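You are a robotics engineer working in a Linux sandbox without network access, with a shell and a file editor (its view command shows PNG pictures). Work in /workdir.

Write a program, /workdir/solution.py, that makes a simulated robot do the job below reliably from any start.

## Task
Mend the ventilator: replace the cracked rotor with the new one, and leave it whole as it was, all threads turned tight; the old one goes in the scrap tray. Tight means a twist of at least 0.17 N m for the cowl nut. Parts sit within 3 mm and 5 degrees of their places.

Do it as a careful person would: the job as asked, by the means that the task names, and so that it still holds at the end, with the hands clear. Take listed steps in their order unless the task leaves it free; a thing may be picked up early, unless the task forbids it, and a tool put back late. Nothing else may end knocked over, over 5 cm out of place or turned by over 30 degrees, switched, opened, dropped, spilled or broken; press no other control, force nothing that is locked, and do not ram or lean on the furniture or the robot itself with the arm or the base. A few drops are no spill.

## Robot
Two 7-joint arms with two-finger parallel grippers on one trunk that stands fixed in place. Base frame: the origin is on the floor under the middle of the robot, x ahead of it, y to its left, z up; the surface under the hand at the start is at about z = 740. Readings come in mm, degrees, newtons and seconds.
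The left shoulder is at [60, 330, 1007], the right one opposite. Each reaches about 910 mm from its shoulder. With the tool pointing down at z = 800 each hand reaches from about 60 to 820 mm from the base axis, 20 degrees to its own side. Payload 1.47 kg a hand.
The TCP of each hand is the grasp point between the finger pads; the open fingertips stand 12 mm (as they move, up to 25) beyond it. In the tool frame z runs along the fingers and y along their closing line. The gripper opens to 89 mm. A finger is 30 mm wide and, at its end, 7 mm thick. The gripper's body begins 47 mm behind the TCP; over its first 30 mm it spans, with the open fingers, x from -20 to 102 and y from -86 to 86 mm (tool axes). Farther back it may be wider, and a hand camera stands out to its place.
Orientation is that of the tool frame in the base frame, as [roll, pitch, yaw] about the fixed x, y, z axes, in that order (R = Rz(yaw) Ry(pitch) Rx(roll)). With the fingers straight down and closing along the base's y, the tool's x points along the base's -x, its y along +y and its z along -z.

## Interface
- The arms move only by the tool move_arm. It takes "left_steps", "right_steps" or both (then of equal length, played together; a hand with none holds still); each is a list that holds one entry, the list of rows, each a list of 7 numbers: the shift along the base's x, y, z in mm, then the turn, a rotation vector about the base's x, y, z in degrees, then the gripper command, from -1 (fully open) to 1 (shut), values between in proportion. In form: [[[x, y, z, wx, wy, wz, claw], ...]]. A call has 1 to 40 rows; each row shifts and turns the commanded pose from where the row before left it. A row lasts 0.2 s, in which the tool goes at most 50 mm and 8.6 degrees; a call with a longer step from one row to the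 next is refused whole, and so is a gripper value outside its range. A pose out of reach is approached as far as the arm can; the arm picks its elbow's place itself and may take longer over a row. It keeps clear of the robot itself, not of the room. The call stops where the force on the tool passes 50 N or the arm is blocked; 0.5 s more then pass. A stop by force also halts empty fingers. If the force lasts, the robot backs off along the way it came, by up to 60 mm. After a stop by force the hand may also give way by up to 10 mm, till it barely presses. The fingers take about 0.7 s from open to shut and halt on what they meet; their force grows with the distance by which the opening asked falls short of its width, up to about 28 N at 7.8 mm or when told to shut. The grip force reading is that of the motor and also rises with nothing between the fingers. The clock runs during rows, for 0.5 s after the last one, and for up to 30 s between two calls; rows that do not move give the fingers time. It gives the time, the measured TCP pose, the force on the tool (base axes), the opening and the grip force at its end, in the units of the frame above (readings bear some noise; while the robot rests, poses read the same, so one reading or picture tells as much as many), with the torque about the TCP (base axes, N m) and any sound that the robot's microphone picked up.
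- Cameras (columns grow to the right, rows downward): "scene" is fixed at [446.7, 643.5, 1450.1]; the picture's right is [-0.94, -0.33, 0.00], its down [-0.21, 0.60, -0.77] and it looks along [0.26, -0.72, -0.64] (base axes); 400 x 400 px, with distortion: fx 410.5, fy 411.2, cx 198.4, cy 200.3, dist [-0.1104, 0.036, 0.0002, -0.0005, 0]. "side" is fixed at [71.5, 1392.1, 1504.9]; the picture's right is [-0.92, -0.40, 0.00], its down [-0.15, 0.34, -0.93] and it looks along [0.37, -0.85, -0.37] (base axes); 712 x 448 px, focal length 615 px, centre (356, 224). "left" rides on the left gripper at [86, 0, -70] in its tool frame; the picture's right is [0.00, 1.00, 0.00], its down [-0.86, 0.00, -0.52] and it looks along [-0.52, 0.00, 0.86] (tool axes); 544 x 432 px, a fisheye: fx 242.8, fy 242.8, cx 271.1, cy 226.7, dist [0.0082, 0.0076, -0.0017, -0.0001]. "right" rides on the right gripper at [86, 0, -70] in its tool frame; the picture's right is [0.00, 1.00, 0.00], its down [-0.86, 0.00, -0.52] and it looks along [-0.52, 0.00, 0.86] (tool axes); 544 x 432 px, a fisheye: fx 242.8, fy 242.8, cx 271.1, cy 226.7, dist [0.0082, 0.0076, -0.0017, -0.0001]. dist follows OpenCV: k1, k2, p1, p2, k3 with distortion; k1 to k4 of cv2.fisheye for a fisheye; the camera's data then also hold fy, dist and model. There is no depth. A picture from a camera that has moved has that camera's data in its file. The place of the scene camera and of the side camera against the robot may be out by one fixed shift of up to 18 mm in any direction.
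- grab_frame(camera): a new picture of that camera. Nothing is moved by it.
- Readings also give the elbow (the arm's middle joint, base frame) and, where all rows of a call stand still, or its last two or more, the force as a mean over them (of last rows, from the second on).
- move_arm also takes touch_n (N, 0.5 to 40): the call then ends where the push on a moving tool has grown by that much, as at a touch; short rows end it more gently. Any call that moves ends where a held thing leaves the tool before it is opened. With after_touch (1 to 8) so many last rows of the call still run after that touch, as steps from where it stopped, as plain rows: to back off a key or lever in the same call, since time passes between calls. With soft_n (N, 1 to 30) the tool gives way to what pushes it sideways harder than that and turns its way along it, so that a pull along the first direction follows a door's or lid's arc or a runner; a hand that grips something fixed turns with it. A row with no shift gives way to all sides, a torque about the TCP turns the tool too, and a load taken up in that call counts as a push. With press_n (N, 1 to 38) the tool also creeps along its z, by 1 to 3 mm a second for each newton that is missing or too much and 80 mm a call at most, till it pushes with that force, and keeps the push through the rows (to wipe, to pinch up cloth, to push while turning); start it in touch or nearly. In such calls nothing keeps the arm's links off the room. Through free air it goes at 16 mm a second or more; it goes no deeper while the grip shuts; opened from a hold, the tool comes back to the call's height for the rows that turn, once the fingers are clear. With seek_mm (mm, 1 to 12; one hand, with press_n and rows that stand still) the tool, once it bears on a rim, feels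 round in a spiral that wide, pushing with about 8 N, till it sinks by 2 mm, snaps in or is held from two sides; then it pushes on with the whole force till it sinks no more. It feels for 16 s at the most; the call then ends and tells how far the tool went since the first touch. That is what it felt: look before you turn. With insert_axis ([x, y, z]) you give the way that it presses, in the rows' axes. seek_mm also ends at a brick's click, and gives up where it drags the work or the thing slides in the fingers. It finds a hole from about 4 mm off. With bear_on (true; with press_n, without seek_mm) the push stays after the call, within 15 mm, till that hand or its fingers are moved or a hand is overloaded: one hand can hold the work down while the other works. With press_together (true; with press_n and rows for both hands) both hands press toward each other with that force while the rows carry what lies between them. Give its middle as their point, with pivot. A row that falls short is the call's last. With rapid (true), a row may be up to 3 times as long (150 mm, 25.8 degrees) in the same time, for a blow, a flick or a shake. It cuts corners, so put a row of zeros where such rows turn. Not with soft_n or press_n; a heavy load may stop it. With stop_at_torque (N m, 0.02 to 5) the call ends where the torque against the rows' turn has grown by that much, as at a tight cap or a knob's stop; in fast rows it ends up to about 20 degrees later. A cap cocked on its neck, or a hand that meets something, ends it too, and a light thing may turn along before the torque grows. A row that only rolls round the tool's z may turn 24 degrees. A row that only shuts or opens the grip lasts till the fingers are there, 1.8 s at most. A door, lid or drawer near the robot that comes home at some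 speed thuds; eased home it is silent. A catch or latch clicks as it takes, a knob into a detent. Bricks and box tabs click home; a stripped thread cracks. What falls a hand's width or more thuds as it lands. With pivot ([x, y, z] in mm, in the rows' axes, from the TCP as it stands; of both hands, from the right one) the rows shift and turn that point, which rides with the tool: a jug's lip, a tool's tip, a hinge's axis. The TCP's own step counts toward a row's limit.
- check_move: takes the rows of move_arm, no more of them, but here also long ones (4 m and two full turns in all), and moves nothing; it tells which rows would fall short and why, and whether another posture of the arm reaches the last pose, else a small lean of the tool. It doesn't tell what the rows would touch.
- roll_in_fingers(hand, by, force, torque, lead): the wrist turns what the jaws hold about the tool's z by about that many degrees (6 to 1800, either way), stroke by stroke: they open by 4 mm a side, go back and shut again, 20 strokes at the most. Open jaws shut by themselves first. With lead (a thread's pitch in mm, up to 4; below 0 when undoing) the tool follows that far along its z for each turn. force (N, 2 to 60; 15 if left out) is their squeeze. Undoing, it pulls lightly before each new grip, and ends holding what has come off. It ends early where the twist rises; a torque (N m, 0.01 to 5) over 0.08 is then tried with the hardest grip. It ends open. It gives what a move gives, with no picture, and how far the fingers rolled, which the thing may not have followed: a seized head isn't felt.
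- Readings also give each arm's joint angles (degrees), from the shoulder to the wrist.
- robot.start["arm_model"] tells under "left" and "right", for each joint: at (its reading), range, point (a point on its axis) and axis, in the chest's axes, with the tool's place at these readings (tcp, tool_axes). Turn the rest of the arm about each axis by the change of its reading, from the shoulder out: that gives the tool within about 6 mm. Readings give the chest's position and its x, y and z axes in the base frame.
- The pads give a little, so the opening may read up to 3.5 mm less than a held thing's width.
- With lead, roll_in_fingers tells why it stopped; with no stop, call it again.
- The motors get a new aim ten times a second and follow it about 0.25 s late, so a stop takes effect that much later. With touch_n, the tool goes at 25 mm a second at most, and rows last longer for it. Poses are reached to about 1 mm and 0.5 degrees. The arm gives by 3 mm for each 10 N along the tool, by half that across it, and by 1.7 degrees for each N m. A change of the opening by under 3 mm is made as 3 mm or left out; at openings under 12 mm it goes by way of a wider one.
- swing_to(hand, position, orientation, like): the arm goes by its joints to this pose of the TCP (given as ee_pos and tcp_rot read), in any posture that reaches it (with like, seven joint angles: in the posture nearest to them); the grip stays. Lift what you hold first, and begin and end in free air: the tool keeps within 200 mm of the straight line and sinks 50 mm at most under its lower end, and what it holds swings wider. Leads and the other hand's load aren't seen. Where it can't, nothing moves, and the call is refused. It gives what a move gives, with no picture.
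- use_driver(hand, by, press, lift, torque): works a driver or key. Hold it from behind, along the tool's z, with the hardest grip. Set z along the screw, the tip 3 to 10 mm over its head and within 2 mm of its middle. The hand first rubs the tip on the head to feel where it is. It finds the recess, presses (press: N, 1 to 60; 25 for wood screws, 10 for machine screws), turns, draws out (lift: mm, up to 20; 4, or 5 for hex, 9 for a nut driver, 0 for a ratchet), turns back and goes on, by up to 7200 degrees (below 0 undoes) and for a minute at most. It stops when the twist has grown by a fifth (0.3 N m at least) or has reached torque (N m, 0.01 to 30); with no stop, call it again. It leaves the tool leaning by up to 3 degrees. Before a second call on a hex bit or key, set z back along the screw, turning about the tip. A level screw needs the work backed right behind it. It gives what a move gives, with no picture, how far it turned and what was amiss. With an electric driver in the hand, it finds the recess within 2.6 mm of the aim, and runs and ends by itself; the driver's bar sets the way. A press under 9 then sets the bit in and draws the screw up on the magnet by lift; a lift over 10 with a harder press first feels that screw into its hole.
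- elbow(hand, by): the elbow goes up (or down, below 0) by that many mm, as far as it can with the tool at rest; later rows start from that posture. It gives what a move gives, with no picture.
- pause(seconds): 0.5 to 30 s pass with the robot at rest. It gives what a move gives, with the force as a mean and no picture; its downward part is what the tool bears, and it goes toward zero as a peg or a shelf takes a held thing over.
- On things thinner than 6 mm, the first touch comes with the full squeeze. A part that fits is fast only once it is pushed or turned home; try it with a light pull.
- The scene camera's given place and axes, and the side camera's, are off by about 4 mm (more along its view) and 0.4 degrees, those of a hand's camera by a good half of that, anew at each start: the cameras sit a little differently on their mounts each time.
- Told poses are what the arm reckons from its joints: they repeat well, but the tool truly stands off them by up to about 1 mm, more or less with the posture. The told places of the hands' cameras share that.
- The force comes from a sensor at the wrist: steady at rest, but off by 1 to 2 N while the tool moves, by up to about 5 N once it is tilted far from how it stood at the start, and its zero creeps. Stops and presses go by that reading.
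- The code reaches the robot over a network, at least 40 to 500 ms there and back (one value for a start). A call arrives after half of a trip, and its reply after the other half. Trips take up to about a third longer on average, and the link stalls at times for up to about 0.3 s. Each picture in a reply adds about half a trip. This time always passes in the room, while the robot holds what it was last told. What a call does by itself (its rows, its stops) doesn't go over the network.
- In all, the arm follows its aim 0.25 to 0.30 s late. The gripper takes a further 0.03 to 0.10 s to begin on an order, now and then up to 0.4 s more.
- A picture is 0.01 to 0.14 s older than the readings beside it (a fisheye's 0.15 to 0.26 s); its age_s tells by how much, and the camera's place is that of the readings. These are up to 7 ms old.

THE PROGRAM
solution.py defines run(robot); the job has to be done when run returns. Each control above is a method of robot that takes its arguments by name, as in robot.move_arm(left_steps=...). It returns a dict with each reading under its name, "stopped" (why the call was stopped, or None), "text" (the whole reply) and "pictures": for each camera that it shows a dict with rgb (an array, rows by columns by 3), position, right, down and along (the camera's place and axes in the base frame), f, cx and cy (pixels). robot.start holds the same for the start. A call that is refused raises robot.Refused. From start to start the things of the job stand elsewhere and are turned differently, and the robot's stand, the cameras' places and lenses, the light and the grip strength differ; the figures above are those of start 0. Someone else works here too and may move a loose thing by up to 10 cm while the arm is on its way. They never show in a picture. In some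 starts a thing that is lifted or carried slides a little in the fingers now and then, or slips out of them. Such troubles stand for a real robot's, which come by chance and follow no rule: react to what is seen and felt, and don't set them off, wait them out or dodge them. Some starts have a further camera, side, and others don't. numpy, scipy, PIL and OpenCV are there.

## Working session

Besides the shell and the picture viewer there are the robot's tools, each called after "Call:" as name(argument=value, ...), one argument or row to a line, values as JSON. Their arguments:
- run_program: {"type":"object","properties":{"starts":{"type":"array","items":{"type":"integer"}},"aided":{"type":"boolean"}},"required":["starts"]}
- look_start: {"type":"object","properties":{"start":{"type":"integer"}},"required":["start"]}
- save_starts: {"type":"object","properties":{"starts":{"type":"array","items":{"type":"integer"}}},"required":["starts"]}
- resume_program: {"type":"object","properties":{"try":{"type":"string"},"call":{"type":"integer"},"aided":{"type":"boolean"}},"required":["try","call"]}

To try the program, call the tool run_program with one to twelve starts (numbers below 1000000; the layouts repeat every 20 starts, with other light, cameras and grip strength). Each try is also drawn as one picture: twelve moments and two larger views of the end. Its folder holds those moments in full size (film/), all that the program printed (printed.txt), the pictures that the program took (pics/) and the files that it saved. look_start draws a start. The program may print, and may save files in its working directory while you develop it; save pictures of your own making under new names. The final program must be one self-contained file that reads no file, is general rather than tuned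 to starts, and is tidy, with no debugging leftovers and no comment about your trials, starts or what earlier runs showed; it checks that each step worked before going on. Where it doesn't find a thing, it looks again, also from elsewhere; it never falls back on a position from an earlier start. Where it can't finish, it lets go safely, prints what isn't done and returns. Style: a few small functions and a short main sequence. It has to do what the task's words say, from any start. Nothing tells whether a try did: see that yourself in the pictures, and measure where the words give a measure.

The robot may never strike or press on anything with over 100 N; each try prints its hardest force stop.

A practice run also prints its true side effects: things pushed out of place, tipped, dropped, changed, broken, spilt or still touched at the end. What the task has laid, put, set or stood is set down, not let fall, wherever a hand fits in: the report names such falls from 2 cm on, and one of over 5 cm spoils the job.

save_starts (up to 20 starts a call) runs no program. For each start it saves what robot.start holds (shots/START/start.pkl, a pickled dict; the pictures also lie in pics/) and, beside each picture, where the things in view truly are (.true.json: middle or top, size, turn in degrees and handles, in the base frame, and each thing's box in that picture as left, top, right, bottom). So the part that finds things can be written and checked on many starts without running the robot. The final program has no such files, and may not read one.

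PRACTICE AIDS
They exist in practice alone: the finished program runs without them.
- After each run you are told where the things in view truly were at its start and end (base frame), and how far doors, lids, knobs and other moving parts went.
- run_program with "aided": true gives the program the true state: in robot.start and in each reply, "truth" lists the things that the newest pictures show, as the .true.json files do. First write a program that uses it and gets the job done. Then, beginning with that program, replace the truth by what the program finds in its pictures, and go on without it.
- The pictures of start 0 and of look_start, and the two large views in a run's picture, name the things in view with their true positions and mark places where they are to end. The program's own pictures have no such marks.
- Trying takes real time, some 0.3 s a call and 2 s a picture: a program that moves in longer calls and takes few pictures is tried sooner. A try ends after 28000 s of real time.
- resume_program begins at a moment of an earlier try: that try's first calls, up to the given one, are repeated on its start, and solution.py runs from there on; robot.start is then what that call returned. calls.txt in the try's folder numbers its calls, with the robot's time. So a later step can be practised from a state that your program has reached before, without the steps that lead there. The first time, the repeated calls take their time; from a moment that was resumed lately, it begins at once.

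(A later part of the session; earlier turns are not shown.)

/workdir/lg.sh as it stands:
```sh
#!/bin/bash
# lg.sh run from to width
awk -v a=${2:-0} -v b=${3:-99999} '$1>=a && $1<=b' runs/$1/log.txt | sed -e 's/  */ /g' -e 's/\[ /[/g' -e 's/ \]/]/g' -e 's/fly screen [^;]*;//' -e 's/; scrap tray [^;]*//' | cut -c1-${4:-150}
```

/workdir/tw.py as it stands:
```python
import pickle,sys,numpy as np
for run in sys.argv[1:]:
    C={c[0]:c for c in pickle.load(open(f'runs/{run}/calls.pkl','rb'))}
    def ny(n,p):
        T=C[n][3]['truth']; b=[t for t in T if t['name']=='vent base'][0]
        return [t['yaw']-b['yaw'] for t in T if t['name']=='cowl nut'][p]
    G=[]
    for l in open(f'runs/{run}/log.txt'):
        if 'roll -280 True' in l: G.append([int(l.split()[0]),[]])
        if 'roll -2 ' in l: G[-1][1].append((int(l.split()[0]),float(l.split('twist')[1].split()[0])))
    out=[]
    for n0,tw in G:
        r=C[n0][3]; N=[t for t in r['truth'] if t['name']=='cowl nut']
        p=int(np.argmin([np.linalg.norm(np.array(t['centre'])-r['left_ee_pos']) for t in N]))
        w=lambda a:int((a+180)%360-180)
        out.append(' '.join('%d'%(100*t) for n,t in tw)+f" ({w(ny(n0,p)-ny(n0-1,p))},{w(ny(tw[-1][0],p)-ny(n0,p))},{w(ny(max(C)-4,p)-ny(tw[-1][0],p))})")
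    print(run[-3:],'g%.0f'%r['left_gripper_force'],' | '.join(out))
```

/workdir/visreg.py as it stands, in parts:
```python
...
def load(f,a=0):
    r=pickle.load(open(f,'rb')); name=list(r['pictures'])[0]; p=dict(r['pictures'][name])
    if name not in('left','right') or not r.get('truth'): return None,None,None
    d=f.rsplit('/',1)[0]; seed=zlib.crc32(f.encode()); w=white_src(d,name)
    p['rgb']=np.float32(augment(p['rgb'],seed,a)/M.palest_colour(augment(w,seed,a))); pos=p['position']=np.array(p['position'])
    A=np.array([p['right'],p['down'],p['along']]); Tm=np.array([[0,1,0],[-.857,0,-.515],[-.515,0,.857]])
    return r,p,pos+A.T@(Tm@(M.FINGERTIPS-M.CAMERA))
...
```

```bash
cd /workdir && python3 fits.py rotor $(cd runs; ls -d 028* 031* 033*) | sed -E 's/ t[01]\]/]/g; s/ -?[0-9]+°//g' | cut -c1-200; python3 tw.py $(cd runs; ls -d 033*) | cut -c1-260
```

```text
028s150 seen(-0.4 0.1) [3 -1 z9] [0 0 z8] [-1 -1 z0] seen(-0.5 -0.6)
028s152 seen(0.6 -0.1) [6 -1 z9] [1 -1 z0] seen(0.5 -0.4)
028s153 seen(-1.0 -1.2) [3 1 z9] [-1 0 z8] [0 1 z0] seen(-0.0 -1.0)
028s154 seen(0.5 0.4) [5 -1 z9] [1 -1 z9] [1 -1 z9] [3 -1 z9] [2 0 z9] [1 -1 z9] [0 0 z1] seen(-0.4 0.3)
028s155 seen(0.6 -0.4) [5 -1 z9] [1 -1 z8] [1 -1 z1] seen(0.6 -0.4)
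028s156 seen(-0.2 -0.1) [4 0 z9] [1 0 z8] [0 1 z0] seen(-0.4 -0.3)
028s157 seen(-0.3 0.4) [3 1 z9] [0 1 z0] seen(0.1 0.4)
028s158 seen(-0.1 0.4) [4 2 z9] [0 1 z0] seen(0.2 0.4)
028s159 seen(0.2 0.7) seen(-0.3 0.8) [4 0 z9] [0 1 z8] [0 1 z0] seen(0.5 0.7)
028s160 seen(0.1 0.1) [4 0 z9] [-1 -1 z8] [0 -1 z0] seen(0.8 -0.6)
028s163 seen(-0.1 0.2) [4 -1 z9] [-1 -1 z0] seen(-0.1 0.3)
028s165 seen(0.6 0.5) [5 0 z9] [1 0 z0] seen(0.5 0.5)
031s180 seen(-0.0 -0.1) [5 0 z9] [0 0 z0] seen(-0.1 -0.3)
031s181 seen(-0.1 -0.6) [4 0 z9] [-1 -1 z8] [-1 1 z0] seen(-0.4 0.1)
031s182 seen(-0.3 -0.1) [5 0 z9] [0 0 z8] [0 1 z0] seen(-0.5 -0.3)
031s183 seen(0.4 0.6) [4 -1 z9] [0 0 z9] [-1 0 z1] seen(0.5 0.7)
031s184 seen(0.6 0.3) [4 0 z9] [1 0 z8] [0 0 z0] seen(0.3 0.3)
031s185 seen(-0.2 0.1) [5 -1 z9] [1 0 z0] seen(-0.2 1.1)
031s186 seen(-1.7 0.7) [4 -2 z9] [0 -1 z0] seen(-1.7 1.1)
031s187 seen(0.1 0.6) [5 0 z9] [1 0 z8] [1 1 z0] seen(0.5 0.6)
031s188 seen(0.2 -0.8) [4 -2 z9] [-1 -1 z8] [0 -1 z0] [1 -1 z9] [0 -1 z9] [-1 -2 z0] [-2 -1 z0] [1 1 z9] [0 1 z9] [0 -1 z8] [-1 -1 z0] [0 0 z9] seen(0.0 -0.3)
031s189 seen(-0.9 -0.3) [3 2 z9] [0 1 z0] seen(-1.0 -0.6)
031s190 seen(0.5 -0.1) [4 -1 z9] [0 -1 z8] [0 -1 z1] seen(0.6 0.2)
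031s191 seen(0.2 -0.3) [4 1 z9] [0 1 z0] seen(0.2 -0.3)
033s203 seen(-1.2 -0.1) [3 -1 z9] [-2 -1 z0] seen(-1.3 0.1)
033s204 seen(3.1 -0.2) [5 -2 z9] [1 -1 z9] [-1 1 z1 t2] seen(2.4 0.1)
033s210 seen(-0.6 -0.4) [4 -1 z9] [0 -1 z0] seen(-0.3 -0.2) [0 -1 z0]
033s211
033s212 seen(-0.2 -1.1) [5 -1 z9] [2 -2 z9] [1 -1 z0] seen(-0.9 -1.2)
033s214 seen(0.4 -0.4) seen(0.1 -0.6) [4 0 z9] [0 1 z0] seen(-0.2 -0.4)
033s215
033s216 seen(-0.2 -1.3) seen(-0.1 -1.5) [5 0 z9] [1 1 z0] seen(-0.5 -1.5)
203 g28 8 18 18 22 18 21 25 28 28 (-28,-10,-5) | 27 31 (-23,-5,0) | 28 17 22 9 5 3 14 19 21 24 28 (0,-4,-1)
204 g28 9 10 11 11 13 13 14 12 12 12 14 12 13 14 13 16 (-70,-40,174) | 2 1 2 1 0 2 3 3 3 6 8 9 13 11 12 15 (-148,-39,1) | 4 6 7 9 11 11 10 12 12 12 13 12 13 13 13 12 (-65,-39,105) | 5 6 5 7 8 8 10 11 13 13 15 15 15 16 11 14 (-91,-40,-124) | 6 7 8 10 11 8 9 11 
210 g22 24 18 31 32 (-40,-9,-4) | 2 21 17 23 19 13 14 22 19 24 27 28 (0,0,-4) | 7 2 18 14 16 25 17 27 26 (2,-6,0)
211 g22 
212 g28 17 19 22 26 30 (-24,-11,-4) | 19 28 32 (-28,-6,0) | 25 30 25 28 (0,-5,0)
214 g28 9 11 21 26 33 (-24,-10,-5) | 20 20 16 20 16 18 4 19 19 27 28 (-20,-10,-1) | 23 30 37 (-3,-2,0)
215 g28 
216 g28 15 12 16 15 17 25 19 28 28 (-23,-15,1) | 17 24 28 31 (-23,-9,1) | 22 21 19 9 18 27 30 (1,0,0)
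```

```bash
cd /workdir && python3 tw.py 033_start204 | tr '|' '\n'; ./lg.sh 033_start204 525 640 140 | grep -vE "roll -2 |locate|search" | cut -c1-125;
```

```text
204 g28 9 10 11 11 13 13 14 12 12 12 14 12 13 14 13 16 (-70,-40,174) 
 2 1 2 1 0 2 3 3 3 6 8 9 13 11 12 15 (-148,-39,1) 
 4 6 7 9 11 11 10 12 12 12 13 12 13 13 13 12 (-65,-39,105) 
 5 6 5 7 8 8 10 11 13 13 15 15 15 16 11 14 (-91,-40,-124) 
 6 7 8 10 11 8 9 11 9 9 9 11 10 13 14 14 (-47,-40,-38) 
 5 4 6 6 6 4 6 8 7 9 8 11 8 9 10 10 (-130,-40,132) 
 1 2 2 0 4 5 1 1 2 2 1 2 -2 2 -2 3 (-155,-40,-113) 
 -1 0 1 2 2 3 2 4 3 3 3 2 5 2 3 4 (-40,-39,-34) 
 3 3 0 1 5 -1 3 3 1 4 2 3 2 2 4 1 (-131,-39,135) 
 17 22 26 31 (147,-9,-3) 
 2 3 4 5 6 8 9 9 9 8 11 10 10 9 9 10 (-42,-39,6) 
 9 9 10 12 10 9 8 10 11 6 9 10 9 10 11 3 (139,-39,-93) 
 3 3 -1 3 6 3 1 1 1 0 5 3 3 -1 5 4 (-179,-39,125) 
 3 0 3 4 5 4 5 4 4 5 3 0 2 2 3 3 (-87,-40,174) 
 -7 0 21 22 19 26 20 24 28 (-169,-17,0) 
 33 22 23 37 (-4,-6,0)
526 861 take cowl nut [387.5 189.85 740.] [-0.19 -0. 27.6]
529 866 roll 140 False yaw 234 push 0.2 twist 0.00 [382.88 93.56 829.3]
532 872 lower left [381.13 92.92 802.4]
534 879 roll -180 False yaw 54 push 4.6 twist 0.03 [380.7 92.23 801.8]
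535 880 fast True -3.1 [382.12 92.79 802.5]
541 887 vent [417.55 39.25] 122.7 cowl [1] base [415, 40, 771] y-57;  cowl [415, 39, 795] y-57; rotor [414, 41, 777] y-60; nu
547 897 take cowl nut [477.76 207.8 740.] [0.43 -0. 28.]
550 903 roll 140 False yaw 228 push -0.1 twist 0.00 [452.39 -13.72 829.9]
557 914 lower left [451.89 -15.11 799.4]
559 921 roll -180 False yaw 48 push 3.1 twist 0.02 [451.05 -15.04 798.]
560 923 fast True -4.0 [451.69 -16.25 798.8]
566 929 vent [417.27 37.83] 122.3 cowl [1, -1] base [415, 38, 771] y-58;  cowl [415, 38, 795] y-58; rotor [414, 39, 777] y-60
572 944 lower right [344.27 -5.71 745.97]
573 946 hold 31 [344.26 -5.75 745.84] [-0.3 0. 11.9] [28. 12. 27. 153. -145. 39. -108.]
575 946 vent [417.54 38.14] 122.3 cowl [1, -1] base [415, 38, 771] y-58;  cowl [415, 38, 795] y-58; rotor [414, 39, 777] y-60
580 962 roll -280 False yaw 8 push -0.5 twist 0.03 [451.35 -14.72 797.]
585 972 roll -280 True yaw 219 push -0.2 twist -0.05 [451.6 -15.32 798.2]
607 1004 roll -280 True yaw 140 push -0.1 twist -0.02 [451.66 -16.49 797.9]
628 1034 roll -280 True yaw 224 push 2.0 twist -0.07 [452.02 -16.34 798.3]
```

```bash
cd /workdir && python3 - <<'EOF'
import pickle,numpy as np
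np.set_printoptions(suppress=True,precision=1,linewidth=200)
C=pickle.load(open('runs/033_start204/calls.pkl','rb'))
for n,k,kw,r in C:
    if n in list(range(578,592))+[595,601,605,606,607,612,618,622,628,636,644] and 'left_ee_pos' in r:
        T=[t for t in r['truth'] if t['name']=='cowl nut' and t['centre'][0]>420][0]; b=[t for t in r['truth'] if t['name']=='vent base'][0]
        print(n,'L',np.array(r['left_ee_pos']),np.array(r['left_wrist_force']),r['left_wrist_torque'][2],'w',r['left_gripper_width'],'R',np.array(r['right_wrist_force']),'nut',np.array(T['centre']),T['yaw'],'base',np.array(b['centre'][:2]),b['yaw'])
EOF
./lg.sh 033_start210 125 150 150 | cut -c1-130;  ./lg.sh 033_start210 520 720 140 | grep -vE "roll -2 |locate|search|vent" | cut -c1-100
```

```text
578 L [451.8 -15.8 823.8] [ 0.1 -0.8 -0.1] -0.02 w 37.2 R [-0.1  0.  11.8] nut [449. -16. 809.] 123.0 base [415.  38.] -58.0
579 L [451.2 -15.9 824.1] [-2.  -1.5  0.4] -0.02 w 22.8 R [-0.1  0.  11.7] nut [449. -16. 809.] 123.0 base [415.  38.] -58.0
580 L [451.4 -14.8 821.5] [-2.7 -1.5 -0.6] 0.01 w 22.8 R [ 0.1 -0.1 11.6] nut [449. -16. 808.] -157.0 base [415.  38.] -58.0
581 L [451.4 -14.8 821.5] [-2.4 -1.6 -0.6] 0.0 w 22.8 R [ 0.4 -1.4 14.2] nut [449. -16. 808.] -157.0 base [415.  38.] -58.0
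582 L [451.7 -16.  823.7] [ 0.2 -0.6  0.1] -0.02 w 37.2 R [ 0.5 -1.5 14. ] nut [449. -16. 808.] -157.0 base [415.  38.] -58.0
583 L [451.9 -15.8 823.7] [ 0.1 -0.1  0.3] -0.03 w 37.2 R [ 0.5 -1.7 14.2] nut [449. -16. 808.] -157.0 base [415.  38.] -58.0
584 L [451.9 -16.1 823. ] [-1.  -1.4  0.5] -0.02 w 23.6 R [ 0.7 -1.2 14. ] nut [450. -16. 808.] -157.0 base [415.  38.] -58.0
585 L [451.5 -15.4 822.7] [-0.2 -0.5  0.1] -0.08 w 23.6 R [ 0.1 -0.5 -0.1] nut [450. -15. 808.] 134.0 base [415.  38.] -57.0
586 L [451.5 -15.4 822.7] [1.7 0.2 0.4] -0.06 w 23.6 R [-1.1 -2.2 12.9] nut [450. -15. 808.] 134.0 base [415.  38.] -57.0
587 L [451.5 -15.4 822.7] [0.6 0.1 0.2] 0.06 w 23.6 R [-1.1 -2.1 12.7] nut [450. -15. 808.] 131.0 base [415.  38.] -57.0
588 L [451.5 -15.3 822.6] [ 0.8 -0.2  0.4] 0.07 w 23.6 R [-1.1 -2.1 12.8] nut [450. -15. 808.] 129.0 base [415.  38.] -57.0
589 L [451.5 -15.3 822.6] [ 0.7 -0.4  0.5] 0.08 w 23.6 R [-1.  -2.1 12.8] nut [450. -15. 808.] 126.0 base [415.  38.] -57.0
590 L [451.5 -15.3 822.6] [ 0.6 -0.4  0. ] 0.08 w 23.6 R [-1.1 -2.  12.8] nut [450. -15. 808.] 124.0 base [415.  38.] -57.0
591 L [451.5 -15.3 822.6] [ 0.6 -0.4  0.2] 0.1 w 23.6 R [-1.1 -2.1 12.6] nut [450. -15. 808.] 122.0 base [415.  38.] -57.0
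595 L [451.5 -15.2 822.5] [ 0.6 -0.5  0.4] 0.09 w 23.6 R [-1.1 -2.1 12.6] nut [450. -15. 808.] 112.0 base [415.  38.] -57.0
601 L [451.5 -15.2 822.5] [ 0.6 -0.3  0.1] 0.1 w 23.6 R [-1.  -1.8 12.6] nut [450. -16. 808.] 97.0 base [415.  38.] -57.0
605 L [451.9 -15.9 823.2] [-0.1 -0.2  0.2] -0.02 w 37.6 R [-1.  -1.7 12.6] nut [450. -16. 808.] 94.0 base [416.  38.] -57.0
606 L [451.9 -16.1 823.3] [ 0.7 -0.8  0.1] -0.03 w 22.8 R [-1.  -1.5 12.6] nut [450. -16. 808.] 94.0 base [416.  38.] -57.0
607 L [451.6 -16.5 822.4] [ 0.1 -0.7  0.1] -0.04 w 22.8 R [ 0.  -0.1 -0.6] nut [450. -17. 807.] -55.0 base [416.  37.] -58.0
612 L [451.8 -16.4 822.3] [ 0.5 -0.7  0.2] -0.01 w 22.8 R [-0.8 -2.1 12.6] nut [450. -17. 807.] -64.0 base [416.  37.] -58.0
618 L [451.8 -16.4 822.2] [ 1.  -0.5  0. ] 0.04 w 22.8 R [-1.  -2.2 12.5] nut [450. -17. 807.] -79.0 base [416.  37.] -58.0
622 L [451.8 -16.4 822.2] [ 0.7 -0.5  0.1] 0.09 w 22.8 R [-0.9 -2.1 12.5] nut [450. -17. 807.] -89.0 base [416.  37.] -58.0
628 L [451.9 -16.4 822.8] [0.3 0.3 1.6] -0.09 w 23.6 R [ 0.  -0.7 -0.8] nut [450. -17. 807.] -159.0 base [416.  37.] -58.0
636 L [452.1 -16.5 822.6] [ 0.7 -0.5  0.1] 0.08 w 23.6 R [-1.9 -3.1 14.8] nut [450. -17. 807.] -176.0 base [416.  37.] -58.0
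644 L [452.3 -16.4 822.5] [ 0.8 -0.4  0.1] 0.11 w 23.6 R [-1.8 -2.8 14.7] nut [450. -17. 807.] 164.0 base [416.  37.] -58.0
125 198 locate cowl [558.7 -54.21] 0.83
125 198 vent [558.7 -54.21] 247.1 cowl [1, -1] base [559, -54, 771] y67;  cowl [559, -54, 795] y67; rotor [522, 379, 751] y118; nu
131 213 roll 300 False yaw -5 push 3.6 twist -0.03 [532.83 -113.19 800.4]
137 226 roll 300 False yaw -5 push 2.7 twist -0.03 [533.76 -112.92 803.]
141 235 roll 300 True yaw -195 push 0.0 twist -0.03 [534.11 -113.04 801.9]
141 235 TROUBLE the nut runs stiffly ['attempt:1056', 'take_off_nuts:891', 'run_off:715'] base [558, -54, 771] y68;  cowl [558, -5
141 235 == take off the nuts
148 242 locate cowl [558.23 -54.14] 0.82
148 242 vent [558.23 -54.14] 247.3 cowl [1, -1] base [558, -54, 771] y68;  cowl [558, -54, 795] y67; rotor [522, 379, 751] y118; n
521 893 lower right [539.05 -114.22 801.7]
523 900 roll -180 False yaw -246 push 4.1 twist 0.00 [539. -113.86 801.2]
524 902 fast True -4.2 [539.42 -113.11 801.5]
540 921 take cowl nut [490.48 -188.48 740.] [0.13 -0. 26.9]
543 926 roll 40 False yaw -57 push -0.1 twist 0.01 [585.75 5.71 830.1]
550 936 lower right [586.25 5.98 801.5]
552 945 roll -180 False yaw -237 push 2.5 twist 0.02 [586.09 6.17 801.]
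553 947 fast True -2.0 [586.55 5.24 801.2]
566 968 lower left [483.01 -21.51 746.17]
568 972 hold -23 [483.15 -21.4 746.02] [-0.1 0.6 17.3] [1. 32. 42. 132. -139. 40. -131.]
576 990 roll -280 False yaw -278 push 0.1 twist 0.00 [586.1 4.97 798.1]
581 1005 roll -280 False yaw -277 push 0.2 twist -0.01 [586.15 4.98 798.2]
585 1018 roll -280 False yaw -278 push 0.0 twist 0.01 [585.98 4.69 797.5]
590 1034 roll -280 False yaw -278 push 3.4 twist 0.02 [586.06 3.72 798.4]
594 1048 roll -280 False yaw -277 push 2.6 twist 0.01 [586.07 4.49 797.7]
599 1063 roll -280 False yaw -278 push 0.1 twist -0.02 [586.13 4.8 799.6]
603 1076 roll -280 False yaw -278 push -0.1 twist -0.02 [585.9 4.93 798.8]
607 1084 roll -280 True yaw -36 push -0.1 twist -0.15 [586.63 4.23 798.]
618 1101 lower right [586.01 4.43 810.8]
628 1122 roll -280 False yaw -286 push 3.1 twist 0.01 [540.65 -116.37 799.5]
632 1136 roll -280 False yaw -286 push 0.7 twist 0.02 [540.46 -116.09 798.]
636 1151 roll -280 False yaw -286 push 0.0 twist -0.01 [540.61 -115.76 797.4]
641 1167 roll -280 False yaw -286 push 0.2 twist 0.00 [540.61 -116.18 797.9]
647 1184 roll -280 False yaw -286 push 0.2 twist -0.01 [540.85 -115.03 798.7]
651 1197 roll -280 False yaw -286 push 0.5 twist -0.01 [541.12 -114.99 798.1]
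655 1211 roll -280 False yaw -286 push 0.8 twist -0.02 [541.03 -115.75 797.1]
660 1219 roll -280 True yaw -26 push 0.5 twist -0.08 [541.16 -115.18 799.9]
679 1247 lower right [541.19 -114.66 810.7]
691 1265 roll -280 True yaw 1 push 0.3 twist -0.10 [584.91 4.74 800.1]
708 1291 lower right [586.68 4.25 810.6]
```

```bash
cd /workdir && python3 - <<'EOF'
import pickle,numpy as np
from scipy.spatial.transform import Rotation as R
np.set_printoptions(suppress=True,precision=2,linewidth=200)
for run,s,ns in (('033_start204','left',[579,580,584,585,587,591,595,602,606,607,612,618,624,627,628,636,645]),('033_start210','right',[130,131,136,137,140,141,142]),('033_start203','left',range(424,440))):
  C=pickle.load(open(f'runs/{run}/calls.pkl','rb')); print(run)
  for n,k,kw,r in C:
    if n in ns and s+'_ee_pos' in r and (r[s+'_gripper_width']<30 or n==142):
        p=np.array(r[s+'_ee_pos']); T=min([t for t in r['truth'] if t['name']=='cowl nut'],key=lambda t:np.linalg.norm(t['centre']-p))
        print(n,r[s+'_tcp_rot'],'T',r[s+'_wrist_torque'],'F',r[s+'_wrist_force'],'w',r[s+'_gripper_width'],r[s+'_gripper_force'],'tilt',T['tilt'],(r['stopped'] or '')[8:70])
EOF
```

```text
033_start204
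579 [-180.0, -0.1, 108.7] T [0.08, 0.06, -0.02] F [-2.0, -1.5, 0.4] w 22.8 27.9 tilt 0 
580 [179.8, -0.1, -171.5] T [0.03, -0.03, 0.01] F [-2.7, -1.5, -0.6] w 22.8 27.8 tilt 0 
584 [-179.9, -0.1, 108.7] T [0.06, 0.09, -0.02] F [-1.0, -1.4, 0.5] w 23.6 28.0 tilt 0 
585 [-180.0, -0.3, 39.0] T [0.09, 0.05, -0.08] F [-0.2, -0.5, 0.1] w 23.6 28.1 tilt 0 in row 10 (left hand): the torque grew by the amount asked; th
587 [179.9, -0.4, 36.9] T [0.06, 0.01, 0.06] F [0.6, 0.1, 0.2] w 23.6 28.0 tilt 0 
591 [179.9, -0.3, 27.0] T [0.05, 0.06, 0.1] F [0.6, -0.4, 0.2] w 23.6 28.2 tilt 0 
595 [179.9, -0.2, 17.1] T [0.07, 0.05, 0.09] F [0.6, -0.5, 0.4] w 23.6 27.9 tilt 0 
602 [-180.0, -0.2, -0.4] T [0.05, 0.05, 0.13] F [0.7, 0.3, 0.1] w 23.6 28.0 tilt 0 
606 [179.7, 0.0, 108.6] T [0.06, 0.02, -0.03] F [0.7, -0.8, 0.1] w 22.8 27.4 tilt 0 
607 [-179.9, -0.1, -40.1] T [0.03, 0.06, -0.04] F [0.1, -0.7, 0.1] w 22.8 28.5 tilt 0 in row 21 (left hand): the torque grew by the amount asked; th
612 [-179.9, -0.1, -49.7] T [0.08, 0.07, -0.01] F [0.5, -0.7, 0.2] w 22.8 28.1 tilt 0 
618 [-179.9, -0.1, -64.8] T [0.07, 0.08, 0.04] F [1.0, -0.5, 0.0] w 22.8 28.1 tilt 0 
624 [-179.9, 0.0, -79.6] T [0.06, 0.09, 0.13] F [0.9, -0.6, 0.3] w 22.8 28.3 tilt 0 
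627 [-179.8, 0.0, 109.0] T [0.05, 0.05, -0.01] F [0.0, -0.9, 0.7] w 23.6 28.4 tilt 0 
628 [179.9, -0.3, 44.0] T [0.02, 0.07, -0.09] F [0.3, 0.3, 1.6] w 23.6 28.6 tilt 0 in row 9 (left hand): the torque grew by the amount asked; the
636 [179.9, -0.2, 26.7] T [0.07, 0.04, 0.08] F [0.7, -0.5, 0.1] w 23.6 28.5 tilt 0 
645 [-180.0, -0.2, 4.4] T [0.04, 0.05, 0.1] F [0.8, -0.3, 0.2] w 23.6 27.9 tilt 0 
033_start210
130 [-179.8, 0.1, -125.7] T [0.11, 0.1, -0.01] F [0.5, -0.3, 0.9] w 23.2 28.0 tilt 0 
131 [-179.8, 0.1, 174.8] T [0.13, 0.05, -0.02] F [-0.7, -1.0, 3.9] w 23.2 28.0 tilt 0 
136 [-179.7, -0.3, -125.5] T [0.06, -0.05, 0.02] F [-0.6, 0.3, 0.6] w 23.2 27.6 tilt 0 
137 [-179.7, -0.3, 174.6] T [0.11, 0.07, -0.03] F [0.9, -1.7, 3.0] w 23.2 28.1 tilt 0 
140 [-179.8, -0.2, -125.5] T [0.15, 0.08, 0.0] F [0.8, -0.9, 0.1] w 23.2 27.8 tilt 0 
141 [-179.8, -0.2, -15.5] T [0.12, 0.04, -0.01] F [0.4, -0.9, -0.1] w 23.2 27.5 tilt 0 in row 8 (right hand): the torque grew by the amount asked; th
142 [-179.8, -0.2, -15.5] T [0.09, 0.08, -0.01] F [0.5, -0.6, -0.1] w 37.7 0.1 tilt 0 
033_start203
```

```bash
cd /workdir && wc -l main.py && sed -n 1,520p main.py
```

```text
1029 main.py
"""Mend the ventilator: swap its cracked rotor for the new one.

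The arm nearer the ventilator does the work. The ventilator stands loose, so the other arm holds
it down. Lengths are in mm, angles in degrees, forces in N, all in the base frame.
"""
from collections import namedtuple
from contextlib import suppress

import cv2
import numpy as np
from scipy import ndimage
from scipy.spatial.transform import Rotation

TABLE = 740.0
TRAY_FLOOR = TABLE + 4
FLANGE_TOP = TABLE + 6
ROTOR_SEAT = TABLE + 25
SPINDLE_TOP = TABLE + 35.5
COWL_SEAT = TABLE + 36
HUB_TOP = TABLE + 48.5
SCREEN_TOP = TABLE + 51
NUT_SEAT = TABLE + 56
STUD_TOP = TABLE + 63
NUT_TOP = TABLE + 71
KNOB_TOP = TABLE + 74
CLEAR = TABLE + 90
STUD_RADIUS = 64
THREAD_PITCH = 1.0
TIGHT = 0.25
STROKE = 300
REACH = 700
FINGERTIPS = np.array([0, 0, 24.5])
CAMERA = np.array([86, 0, -70])
VIEWPOINTS = [(640, 120), (600, 400), (600, -60), (700, 200)]
UPRIGHT = np.zeros(2)
UP = np.array([0, 0, 1.0])

# face: height of what is seen from above; width, tips: the grip and the fingertips' height in it;
# rings: (colour, inner radius, outer radius) as seen from above; least: the likeness it must have.
Part = namedtuple("Part", "name radius face width tips rings least", defaults=[0.3])
NUT = Part("cowl nut", 12, 10, 23.5, 3, [("dark", 0, 10), ("wood", 22, 30)])
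COWL = Part("cowl", 82, 20, 41, 23, [("white", 0, 70), ("white", 72, 80), ("wood", 104, 116)], 0.5)
NEW_ROTOR = Part("new rotor", 43, 10, 23.5, 14, [("blue", 0, 32), ("wood", 48, 58)])
OLD_ROTOR = Part("cracked rotor", 43, 10, 23.5, 14, [("tan", 0, 32), ("wood", 48, 58)])
SCRAPPED = OLD_ROTOR._replace(rings=[("tan", 0, 32), ("red", 46, 56)])
BASE = Part("base", 90, 6, 0, 0, [("white", 70, 86), ("dark", 52, 64), ("wood", 104, 116)])
TRAY = Part("scrap tray", 105, 30, 0, 0, [("red", 0, 62)])


class Trouble(Exception):
    """A step did not go as it should."""


class Unseen(Trouble):
    """A thing was not found in a picture."""


# ---------------------------------------------------------------- geometry

def unit(angle):
    return np.stack([np.cos(np.radians(angle)), np.sin(np.radians(angle))], -1)


def bearing(vector):
    return np.degrees(np.arctan2(vector[1], vector[0]))


def wrap(angle, period=360):
    return (angle + period / 2) % period - period / 2


def length(vector):
    return np.linalg.norm(vector, axis=-1)


def at(xy, z):
    return np.array([xy[0], xy[1], z], float)


def tilt_towards(heading, lean):
    """The rotation vector (x, y) that swings downward fingers towards a heading."""
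    return lean * unit(heading - 90)


def orientation(yaw, tilt=(0, 0)):
    """Fingers down, the camera towards the robot at yaw 0; then tilted."""
    upright = Rotation.from_euler("xyz", [180, 0, 180 + yaw], degrees=True)
    return Rotation.from_rotvec(at(tilt, 0), degrees=True) * upright


def search_pattern(spacing):
    """Offsets to try, nearest first."""
    return [np.zeros(2), *spacing * unit(np.array([0, 180, 60, 240, 120, 300]))]


# ---------------------------------------------------------------- seeing

def project(picture, points):
    """Pixels of points in a fisheye picture."""
    axes = np.array([picture["right"], picture["down"], picture["along"]])
    x, y, z = np.moveaxis((points - picture["position"]) @ axes.T, -1, 0)
    off_axis = np.maximum(np.hypot(x, y), 1e-9)
    angle = np.arctan2(off_axis, z)
    scale = angle * np.polyval([*picture["dist"][::-1], 1], angle ** 2) / off_axis
    return (np.float32(picture["f"] * x * scale + picture["cx"]),
            np.float32(picture["fy"] * y * scale + picture["cy"]))


def palest_colour(rgb):
    """The proportions of red, green and blue in a picture's palest patch."""
    smooth = cv2.GaussianBlur(np.float32(rgb), (0, 0), 2)
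    paleness = smooth.min(2)
    colour = np.median(smooth[paleness >= np.percentile(paleness, 99.5)], 0)
    return colour / colour.mean()


def sort_colours(rgb):
    """Masks of the job's colours, judged against the wood so that the light drops out."""
    red, green, blue = np.moveaxis(cv2.GaussianBlur(rgb, (0, 0), 1) + 3, -1, 0)
    warm, yellow = np.log(red / green), np.log(green / blue)
    woody = (warm > 0.18) & (warm < 0.8) & (yellow > 0.2) & (red > 35)
    if woody.mean() < 0.02:
        raise Unseen("the table is not in view")
    tint, hue = warm + yellow, warm - 0.55 * yellow
    level, wood_tint, wood_hue = (np.median(layer[woody]) for layer in (green, tint, hue))
    light, cold = green / level, (blue - red) / level
    tint, hue = tint / wood_tint, (hue - wood_hue) / wood_tint
    grey = abs(tint) < 0.3
    masks = {"white": grey & (light > 1.1),
             "dark": (grey | (abs(cold) < 0.22)) & (light < 1.35) & (green > 4),
             "tan": (hue < -0.165) & (tint > 0.4) & (light > 0.7),
             "blue": (cold > 0.3) & ~grey,
             "red": (hue > 0.4) & (tint > 0.3)}
    masks["wood"] = ~np.any(list(masks.values()), 0) & (tint > 0.3) & (light > 0.2)
    masks["table"] = masks["wood"] & (hue > -0.07) | masks["red"]
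    return masks


def table_top(mask):
    """The convex hull of a plan's mask, without the rows and columns that hold little of it."""
    solid = ndimage.median_filter(mask, 5)
    for axis, least in ((1, 0.4), (0, 0.25)):
        counts = solid.sum(axis, keepdims=True)
        solid &= counts > least * counts.max()
    if not solid.any():
        raise Unseen("the table is not in view")
    hull = cv2.convexHull(cv2.findNonZero(np.uint8(solid)))
    return cv2.fillConvexPoly(np.uint8(solid), hull, 1) > 0


class View:
    """A hand camera's picture, redrawn as a plan of the level z round a middle."""

    def __init__(self, picture, middle, z, half=(200, 200), cell=1.0):
        self.cell = cell
        axes = [np.arange(m - h, m + h, cell) for m, h in zip(middle, half)]
        self.xy = np.stack(np.meshgrid(*axes, indexing="ij"), -1)
        points = np.dstack([self.xy, np.full(self.xy.shape[:2], z)])
        self.rgb = cv2.remap(picture["rgb"], *project(picture, points), cv2.INTER_LINEAR)
        self.masks = sort_colours(self.rgb)

    def sample(self, layer, points):
        index = np.moveaxis((points - self.xy[0, 0]) / self.cell, -1, 0)
        return ndimage.map_coordinates(np.float32(layer), index, order=1)

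    def likeness(self, part):
        """For each place, the share of the part's worst ring that has the right colour."""
        shares = []
        for colour, inner, outer in part.rings:
            span = np.arange(-(outer // self.cell), outer // self.cell + 1) * self.cell
            radius = np.hypot(*np.meshgrid(span, span))
            ring = np.float32((radius >= inner) & (radius <= outer))
            shares.append(cv2.filter2D(np.float32(self.masks[colour]), -1, ring / ring.sum(),
                                       borderType=cv2.BORDER_CONSTANT))
        return ndimage.gaussian_filter(np.prod(shares, 0), 1)

    def find(self, part, near=None):
        """Roughly where the part is, or None. Of several, the one nearest to near."""
        likeness = self.likeness(part)
        labels, count = ndimage.label(likeness > max(part.least, 0.7 * likeness.max()))
        peaks = ndimage.maximum_position(likeness, labels, range(1, count + 1)) if count else []
        rank = (lambda i: -likeness[i]) if near is None else (lambda i: length(self.xy[i] - near))
        return self.xy[min(peaks, key=rank)] if peaks else None

    def middle(self, part, rough):
        """The exact middle: of a white disc by its edge, else of the patch of colour."""
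        colour = part.rings[0][0]
        for _ in range(3):
            if colour == "white":
                rough = self.fit_edge(rough, part.radius)
            else:
                patch = ndimage.binary_fill_holes(self.masks[colour])
                rough = self.xy[patch & (length(self.xy - rough) < part.radius + 5)].mean(0)
        return rough

    def fit_edge(self, middle, radius):
        rays, radii = unit(np.arange(0, 360, 2)), radius + np.arange(-10, 10, 0.1)
        profile = self.sample(self.rgb[..., 2], middle + rays[:, None] * radii[:, None])
        edge = radii[ndimage.gaussian_filter1d(profile, 10, order=1).argmin(1)]
        terms, weight = np.c_[rays, np.ones(len(rays))], np.ones(len(rays))
        for _ in range(12):
            fit = np.linalg.lstsq(terms * weight[:, None], edge * weight, rcond=None)[0]
            weight = 1 / np.hypot(0.3, edge - terms @ fit)
        return middle + fit[:2]

    def mark_angle(self, middle, inner, outer, count):
        """The bearing of evenly spaced dark marks in a ring of a white disc."""
        angles, radii = np.arange(0, 360, 0.25), np.arange(inner, outer, 0.5)
        points = middle + unit(angles)[:, None] * radii[:, None]
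        ring = self.sample(self.rgb[..., 2], points).mean(1)
        shade = 1 - ring / ndimage.median_filter(ring, 241, mode="wrap")
        shade = ndimage.gaussian_filter1d(shade.reshape(count, -1).mean(0), 4, mode="wrap")
        offset = wrap(angles[:len(shade)] - angles[shade.argmax()], 360 / count)
        weight = np.maximum(shade - shade.max() / 3, 0) * (abs(offset) < 16)
        return angles[shade.argmax()] + np.average(offset, weights=weight)

    def share(self, colour, middle, radius):
        return self.masks[colour][length(self.xy - middle) < radius].mean()


def plan_table(picture, fingertips):
    """The whole table, leaving out the shut fingers and what is dark but too large for a nut."""
    column, row = map(int, project(picture, fingertips))
    picture["rgb"][row - 27:, column - 32:column + 32] = 0
    plan = View(picture, (540, 0), TABLE + 10, half=(320, 800), cell=2.5)
    table = table_top(plan.masks["table"])
    patches = ndimage.label(ndimage.binary_opening(plan.masks["dark"]))[0]
    plan.masks["dark"] = np.bincount(patches.ravel())[patches] * plan.cell ** 2 < 2000
    plan.masks = {colour: mask & table for colour, mask in plan.masks.items()}
    return plan


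# ---------------------------------------------------------------- one arm

class Arm:
    """Moves are those of self.point: the fingertips, or the foot of the part in the hand."""

    def __init__(self, robot, readings, name):
        self.robot, self.readings, self.name = robot, readings, name
        self.side = 1 if name == "left" else -1
        self.model = robot.start["arm_model"][name]
        self.shoulder = np.array(self.model["point"][0][:2])
        self.opening = float(self.read("gripper_width"))
        self.point, self.load = FINGERTIPS, None
        self.camera_error, self.white = np.zeros(3), np.ones(3)
        self.yaw, self.lean = 0.0, UPRIGHT
        self.zero = 0.0, 0.0
        self.note({})

    def read(self, key):
        return np.array(self.readings[f"{self.name}_{key}"], float)

    def note(self, reply, turned=0.0):
        """Take in a reply; the yaw is counted on through whole turns."""
        self.readings.update(reply)
        axis = np.cross(-UP, self.rotation.apply(UP))[:2]
        self.tilt = axis * np.degrees(np.arcsin(min(length(axis), 1))) / max(length(axis), 1e-9)
        upright = Rotation.from_rotvec(at(-self.tilt, 0), degrees=True) * self.rotation
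        expected = self.yaw + turned / 2
        self.yaw = expected + wrap(bearing(upright.apply([-1, 0, 0])) - expected)

    @property
    def rotation(self):
        return Rotation.from_euler("xyz", self.read("tcp_rot"), degrees=True)

    @property
    def place(self):
        return self.read("ee_pos") + self.rotation.apply(self.point)

    @property
    def push(self):
        return self.read("wrist_force")[2] - self.zero[0]

    @property
    def twist(self):
        return self.read("wrist_torque")[2] - self.zero[1]

    def tare(self):
        if abs(self.read("wrist_force")[2]) < 6:
            self.zero = self.read("wrist_force")[2], self.read("wrist_torque")[2]

    def spare_reach(self, xy):
        return REACH - length(xy[..., :2] - self.shoulder)

    def yaw_at(self, xy, wrist):
        """The yaw with the wrist that far (0 to 360) from its stop."""
        return bearing(xy[:2] - self.shoulder) + self.side * wrist

    def play(self, steps, rest=0, **feeling):
        """Run rows of six numbers. True if they ended early for a harmless reason: a touch or twist
        that was looked for, a thing that came free, or the jolt that it gave the other hand."""
        steps = np.vstack([np.reshape(steps, (-1, 6)), np.zeros((rest, 6))])
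        steps = np.diff(np.cumsum(steps, 0).round(1), axis=0, prepend=0).round(1)
        claw = np.clip(1 - 2 * self.opening / 89, -1, 1)
        for first in range(0, len(steps), 40):
            rows = [[*map(float, row), float(claw)] for row in steps[first:first + 40]]
            reply = self.robot.move_arm(**{f"{self.name}_steps": [rows]}, **feeling)
            self.note(reply, sum(row[5] for row in rows))
            if self.load and self.read("gripper_width") < self.load.width - 5:
                lost, self.load, self.point = self.load, None, FINGERTIPS
                raise Trouble(f"the {lost.name} slipped out of the fingers")
            why = reply["stopped"]
            if why:
                jolted = f"{self.name} hand" not in why and length(steps[:, :3].sum(0)) < 15
                touched = "asked" in why or "limit" in why and (jolted or feeling)
                if touched or "left the tool" in why:
                    return True
                raise Trouble(why)
        return False

    def move(self, place, yaw=None, step=40, rest=0, **feeling):
        """Go in a straight line. True if a touch that was looked for ended the move."""
        yaw = self.yaw if yaw is None else yaw
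        for _ in range(3):
            shift = place - orientation(yaw, self.lean).apply(self.point) - self.read("ee_pos")
            turn, swing = yaw - self.yaw, self.lean - self.tilt
            count = int(max(length(shift) / step, (abs(turn) + length(swing)) / 8)) + 1
            path = [orientation(self.yaw + t * turn, self.tilt + t * swing)
                    for t in np.linspace(0, 1, count + 1)]
            stopped = self.play([[*shift / count, *(b * a.inv()).as_rotvec(degrees=True)]
                                 for a, b in zip(path, path[1:])], rest, **feeling)
            if feeling or not stopped:
                return stopped
        raise Trouble("the arm is stopped again and again")

    def swing(self, place, yaw, posture):
        """Go by the joints, into the posture nearest to this one."""
        turned = orientation(yaw, self.lean)
        goal = dict(position=(place - turned.apply(self.point)).tolist(),
                    orientation=turned.as_euler("xyz", degrees=True).tolist(),
                    like=[float(-self.side * self.yaw_at(place, 0)), *map(float, posture)])
        for _ in range(3):
            with suppress(self.robot.Refused):
                reply, self.yaw = self.robot.swing_to(hand=self.name, **goal), yaw
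                return self.note(reply)
        raise Trouble(f"the {self.name} arm finds no way into its posture")

    def settle(self, place, yaw=None, within=0.35):
        """Correct what a move has left over."""
        yaw = self.yaw if yaw is None else yaw
        for _ in range(5):
            miss = place - self.place
            worst = max(length(miss[:2]), abs(miss[2]) / 2, abs(yaw - self.yaw))
            if worst < within or self.push > 5:
                break
            self.move(self.place + miss * (1 if length(miss) > 2 else 0.7), yaw, step=10)

    def rise(self, z):
        if self.place[2] < z - 2:
            self.move(at(self.place, z), step=20)

    def travel(self, place, yaw=None, step=40, rest=0):
        """Up, across and down."""
        self.rise(CLEAR)
        if yaw is not None and abs(yaw - self.yaw) > 100 and not self.load:
            self.roll(yaw - self.yaw_at(place, 0) + self.yaw_at(self.place, 0) - self.yaw)
        self.move(at(place, max(place[2], CLEAR)), yaw, step, rest)
        if place[2] < CLEAR - 2:
            self.move(place, yaw, step=15)

    def roll(self, angle, rise=0.0, rate=23, rest=0, **feeling):
        count = int(abs(angle) / rate) + 1
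        axis = -self.rotation.apply(UP) if length(self.tilt) > 2 else UP
        return self.play([np.r_[rise * UP, angle * axis] / count] * count, rest, **feeling)

    def lower(self, z, step=1.0):
        """Go down towards z till something is felt twice at one height; gives that height."""
        for _ in range(6):
            before = self.place[2]
            count = int(abs(z - before) / step) + 1
            touched = self.play([[0, 0, (z - before) / count, 0, 0, 0]] * count, touch_n=2)
            if not touched or before - self.place[2] < 0.5:
                break
        return self.place[2]

    def give(self):
        """The row that adds one newton straight down, given how the joints and the tool yield."""
        turn, origin, points, axes = Rotation.identity(), np.zeros(3), [], []
        changes = self.read("joint angles") - self.model["at"]
        for change, point, axis in zip(changes, self.model["point"], self.model["axis"]):
            points.append(origin + turn.apply(point))
            axes.append(turn.apply(axis))
            turn = turn * Rotation.from_rotvec(change * np.array(axis), degrees=True)
            origin = points[-1] - turn.apply(point)
        levers = np.cross(axes, origin + turn.apply(self.model["tcp"]) - points)
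        bends = levers @ -UP / (1e6 * np.array([1.5, 1.5, 1, 1, 1, 0.8, 0.8]))
        fingers = self.rotation.apply(UP)
        return np.r_[bends @ levers - 0.15 * (UP + fingers * fingers[2]), np.degrees(bends @ axes)]

    def add_push(self, force):
        count = int(abs(force) / 3) + 1
        self.play([self.give() * force / count] * count, rest=2)

    def press(self, force):
        """Bring the downward push on what the hand touches to this force."""
        for _ in range(3):
            if abs(force - self.push) < 1.5 + force / 15:
                break
            self.add_push(force - self.push)

    def is_fast(self):
        """Whether the thing in the fingers withstands a light pull."""
        for _ in range(3):
            if self.push > -1.3:
                self.add_push(-2.5 - self.push)
        return self.push <= -1.3

    def grip(self, opening):
        if opening != self.opening:
            self.opening = opening
            self.play([], rest=2)

    def shut_on(self, part):
        self.tare()
        self.grip(0)
        if abs(self.read("gripper_width") - part.width) > 2.5:
            raise Trouble(f"the fingers missed the {part.name}")

    def take(self, part, foot):
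        self.load, self.point = part, self.rotation.inv().apply(foot - self.read("ee_pos"))

    def let_go(self):
        self.load, self.point = None, FINGERTIPS
        if self.opening == 0 and self.read("gripper_width") > 3:
            self.grip(min(float(self.read("gripper_width")) + 14, 89))

    def picture(self, set_white=False):
        """A white-balanced picture; set the white only with the ventilator in view."""
        picture = dict(self.robot.grab_frame(camera=self.name)["pictures"][self.name])
        if set_white:
            self.white = palest_colour(picture["rgb"])
        picture["rgb"] = np.float32(picture["rgb"] / self.white)
        picture["position"] = picture["position"] - self.rotation.apply(self.camera_error)
        return picture

    def hover(self, camera_place, yaw):
        """Bring the camera to a place, the hand upright and the elbow up."""
        self.rise(CLEAR)
        self.point, self.lean = FINGERTIPS, UPRIGHT
        place = camera_place - orientation(yaw).apply(CAMERA - FINGERTIPS)
        if length(place - self.place) > 3 or abs(yaw - self.yaw) > 3:
            self.travel(place, yaw, rest=2)
        if max(abs(self.read("joint angles")[[2, 4]])) > 40 and place[2] > CLEAR + 100:
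            self.straighten(place, yaw)

    def look_down(self, xy, z):
        self.hover(at(xy, z + 260), self.yaw_at(xy, 150))
        return self.picture()

    def straighten(self, place, yaw):
        """Take up the upright posture in which the wrist can make a nearly full turn."""
        self.point, self.lean = FINGERTIPS, UPRIGHT
        self.swing(place, yaw, [0, 0, 115, 0, 70, self.side * (yaw - self.yaw_at(place, 180))])
        self.play([], rest=2)

    def stand_aside(self):
        place = at(self.shoulder + [380, self.side * 170], TABLE + 260)
        if length(self.place - place) > 10:
            self.rise(CLEAR + 60)
            heading = self.yaw_at(place, 0) - self.yaw_at(self.place, 0)
            self.lean = Rotation.from_euler("z", heading, degrees=True).apply(at(self.lean, 0))[:2]
            self.move(place, self.yaw + heading)
            self.straighten(place, self.yaw_at(place, 150))


# ---------------------------------------------------------------- the table and both arms

class Bench:
    """Both arms, the latest plan of the table, and what is known of the ventilator."""

    def __init__(self, robot):
        readings = dict(robot.start)
        self.arms = [Arm(robot, readings, name) for name in ("left", "right")]
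        self.hand, self.helper = self.arms
        self.plan, self.bare, self.viewpoint = None, None, 0
        self.vent = self.stud_line = self.approach = self.held_at = None
        self.topmost, self.nuts = COWL, []
        self.home = None

    def clear_for(self, arm):
        """Send the other arm out of this one's way."""
        self.release_hold()
        self.arms[arm is self.arms[0]].stand_aside()

    def survey(self):
        """Make a plan of the table from high above."""
        arm, (x, y) = self.hand, VIEWPOINTS[self.viewpoint % len(VIEWPOINTS)]
        self.clear_for(arm)
        if self.plan is None:
            arm.stand_aside()
        arm.rise(CLEAR)
        arm.opening = 0
        arm.hover(np.array([x, arm.side * y, TABLE + 460]), arm.side * 165)
        self.plan = plan_table(arm.picture(set_white=True), arm.place)
        self.bare = ndimage.median_filter(self.plan.masks["wood"], 5)

    def search(self, part):
        """Roughly where a loose part lies on the plan."""
        found = self.plan.find(part)
        if found is None:
            raise Unseen(f"the {part.name} is not to be seen")
        return found

    def locate(self, arm, part, xy, foot=TABLE):
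        """Look at a part from straight above; gives its middle and the view."""
        for _ in range(4):
            view = View(arm.look_down(xy, foot + part.face), xy, foot + part.face)
            rough = view.find(part, xy)
            if rough is None or length(rough - xy) > 125:
                break
            aim, xy = xy, view.middle(part, rough)
            if length(xy - aim) < 10:
                return xy, view
        raise Unseen(f"the {part.name} is not where it was")

    def free_spot(self, part, near):
        """Claim the nearest bare place for a part: a rotor where both arms reach it, the others
        on the working arm's side."""
        xy, aside = self.plan.xy, unit(self.approach + 90 * self.hand.side)
        room = ndimage.distance_transform_edt(np.pad(self.bare, 1))[1:-1, 1:-1] * self.plan.cell
```

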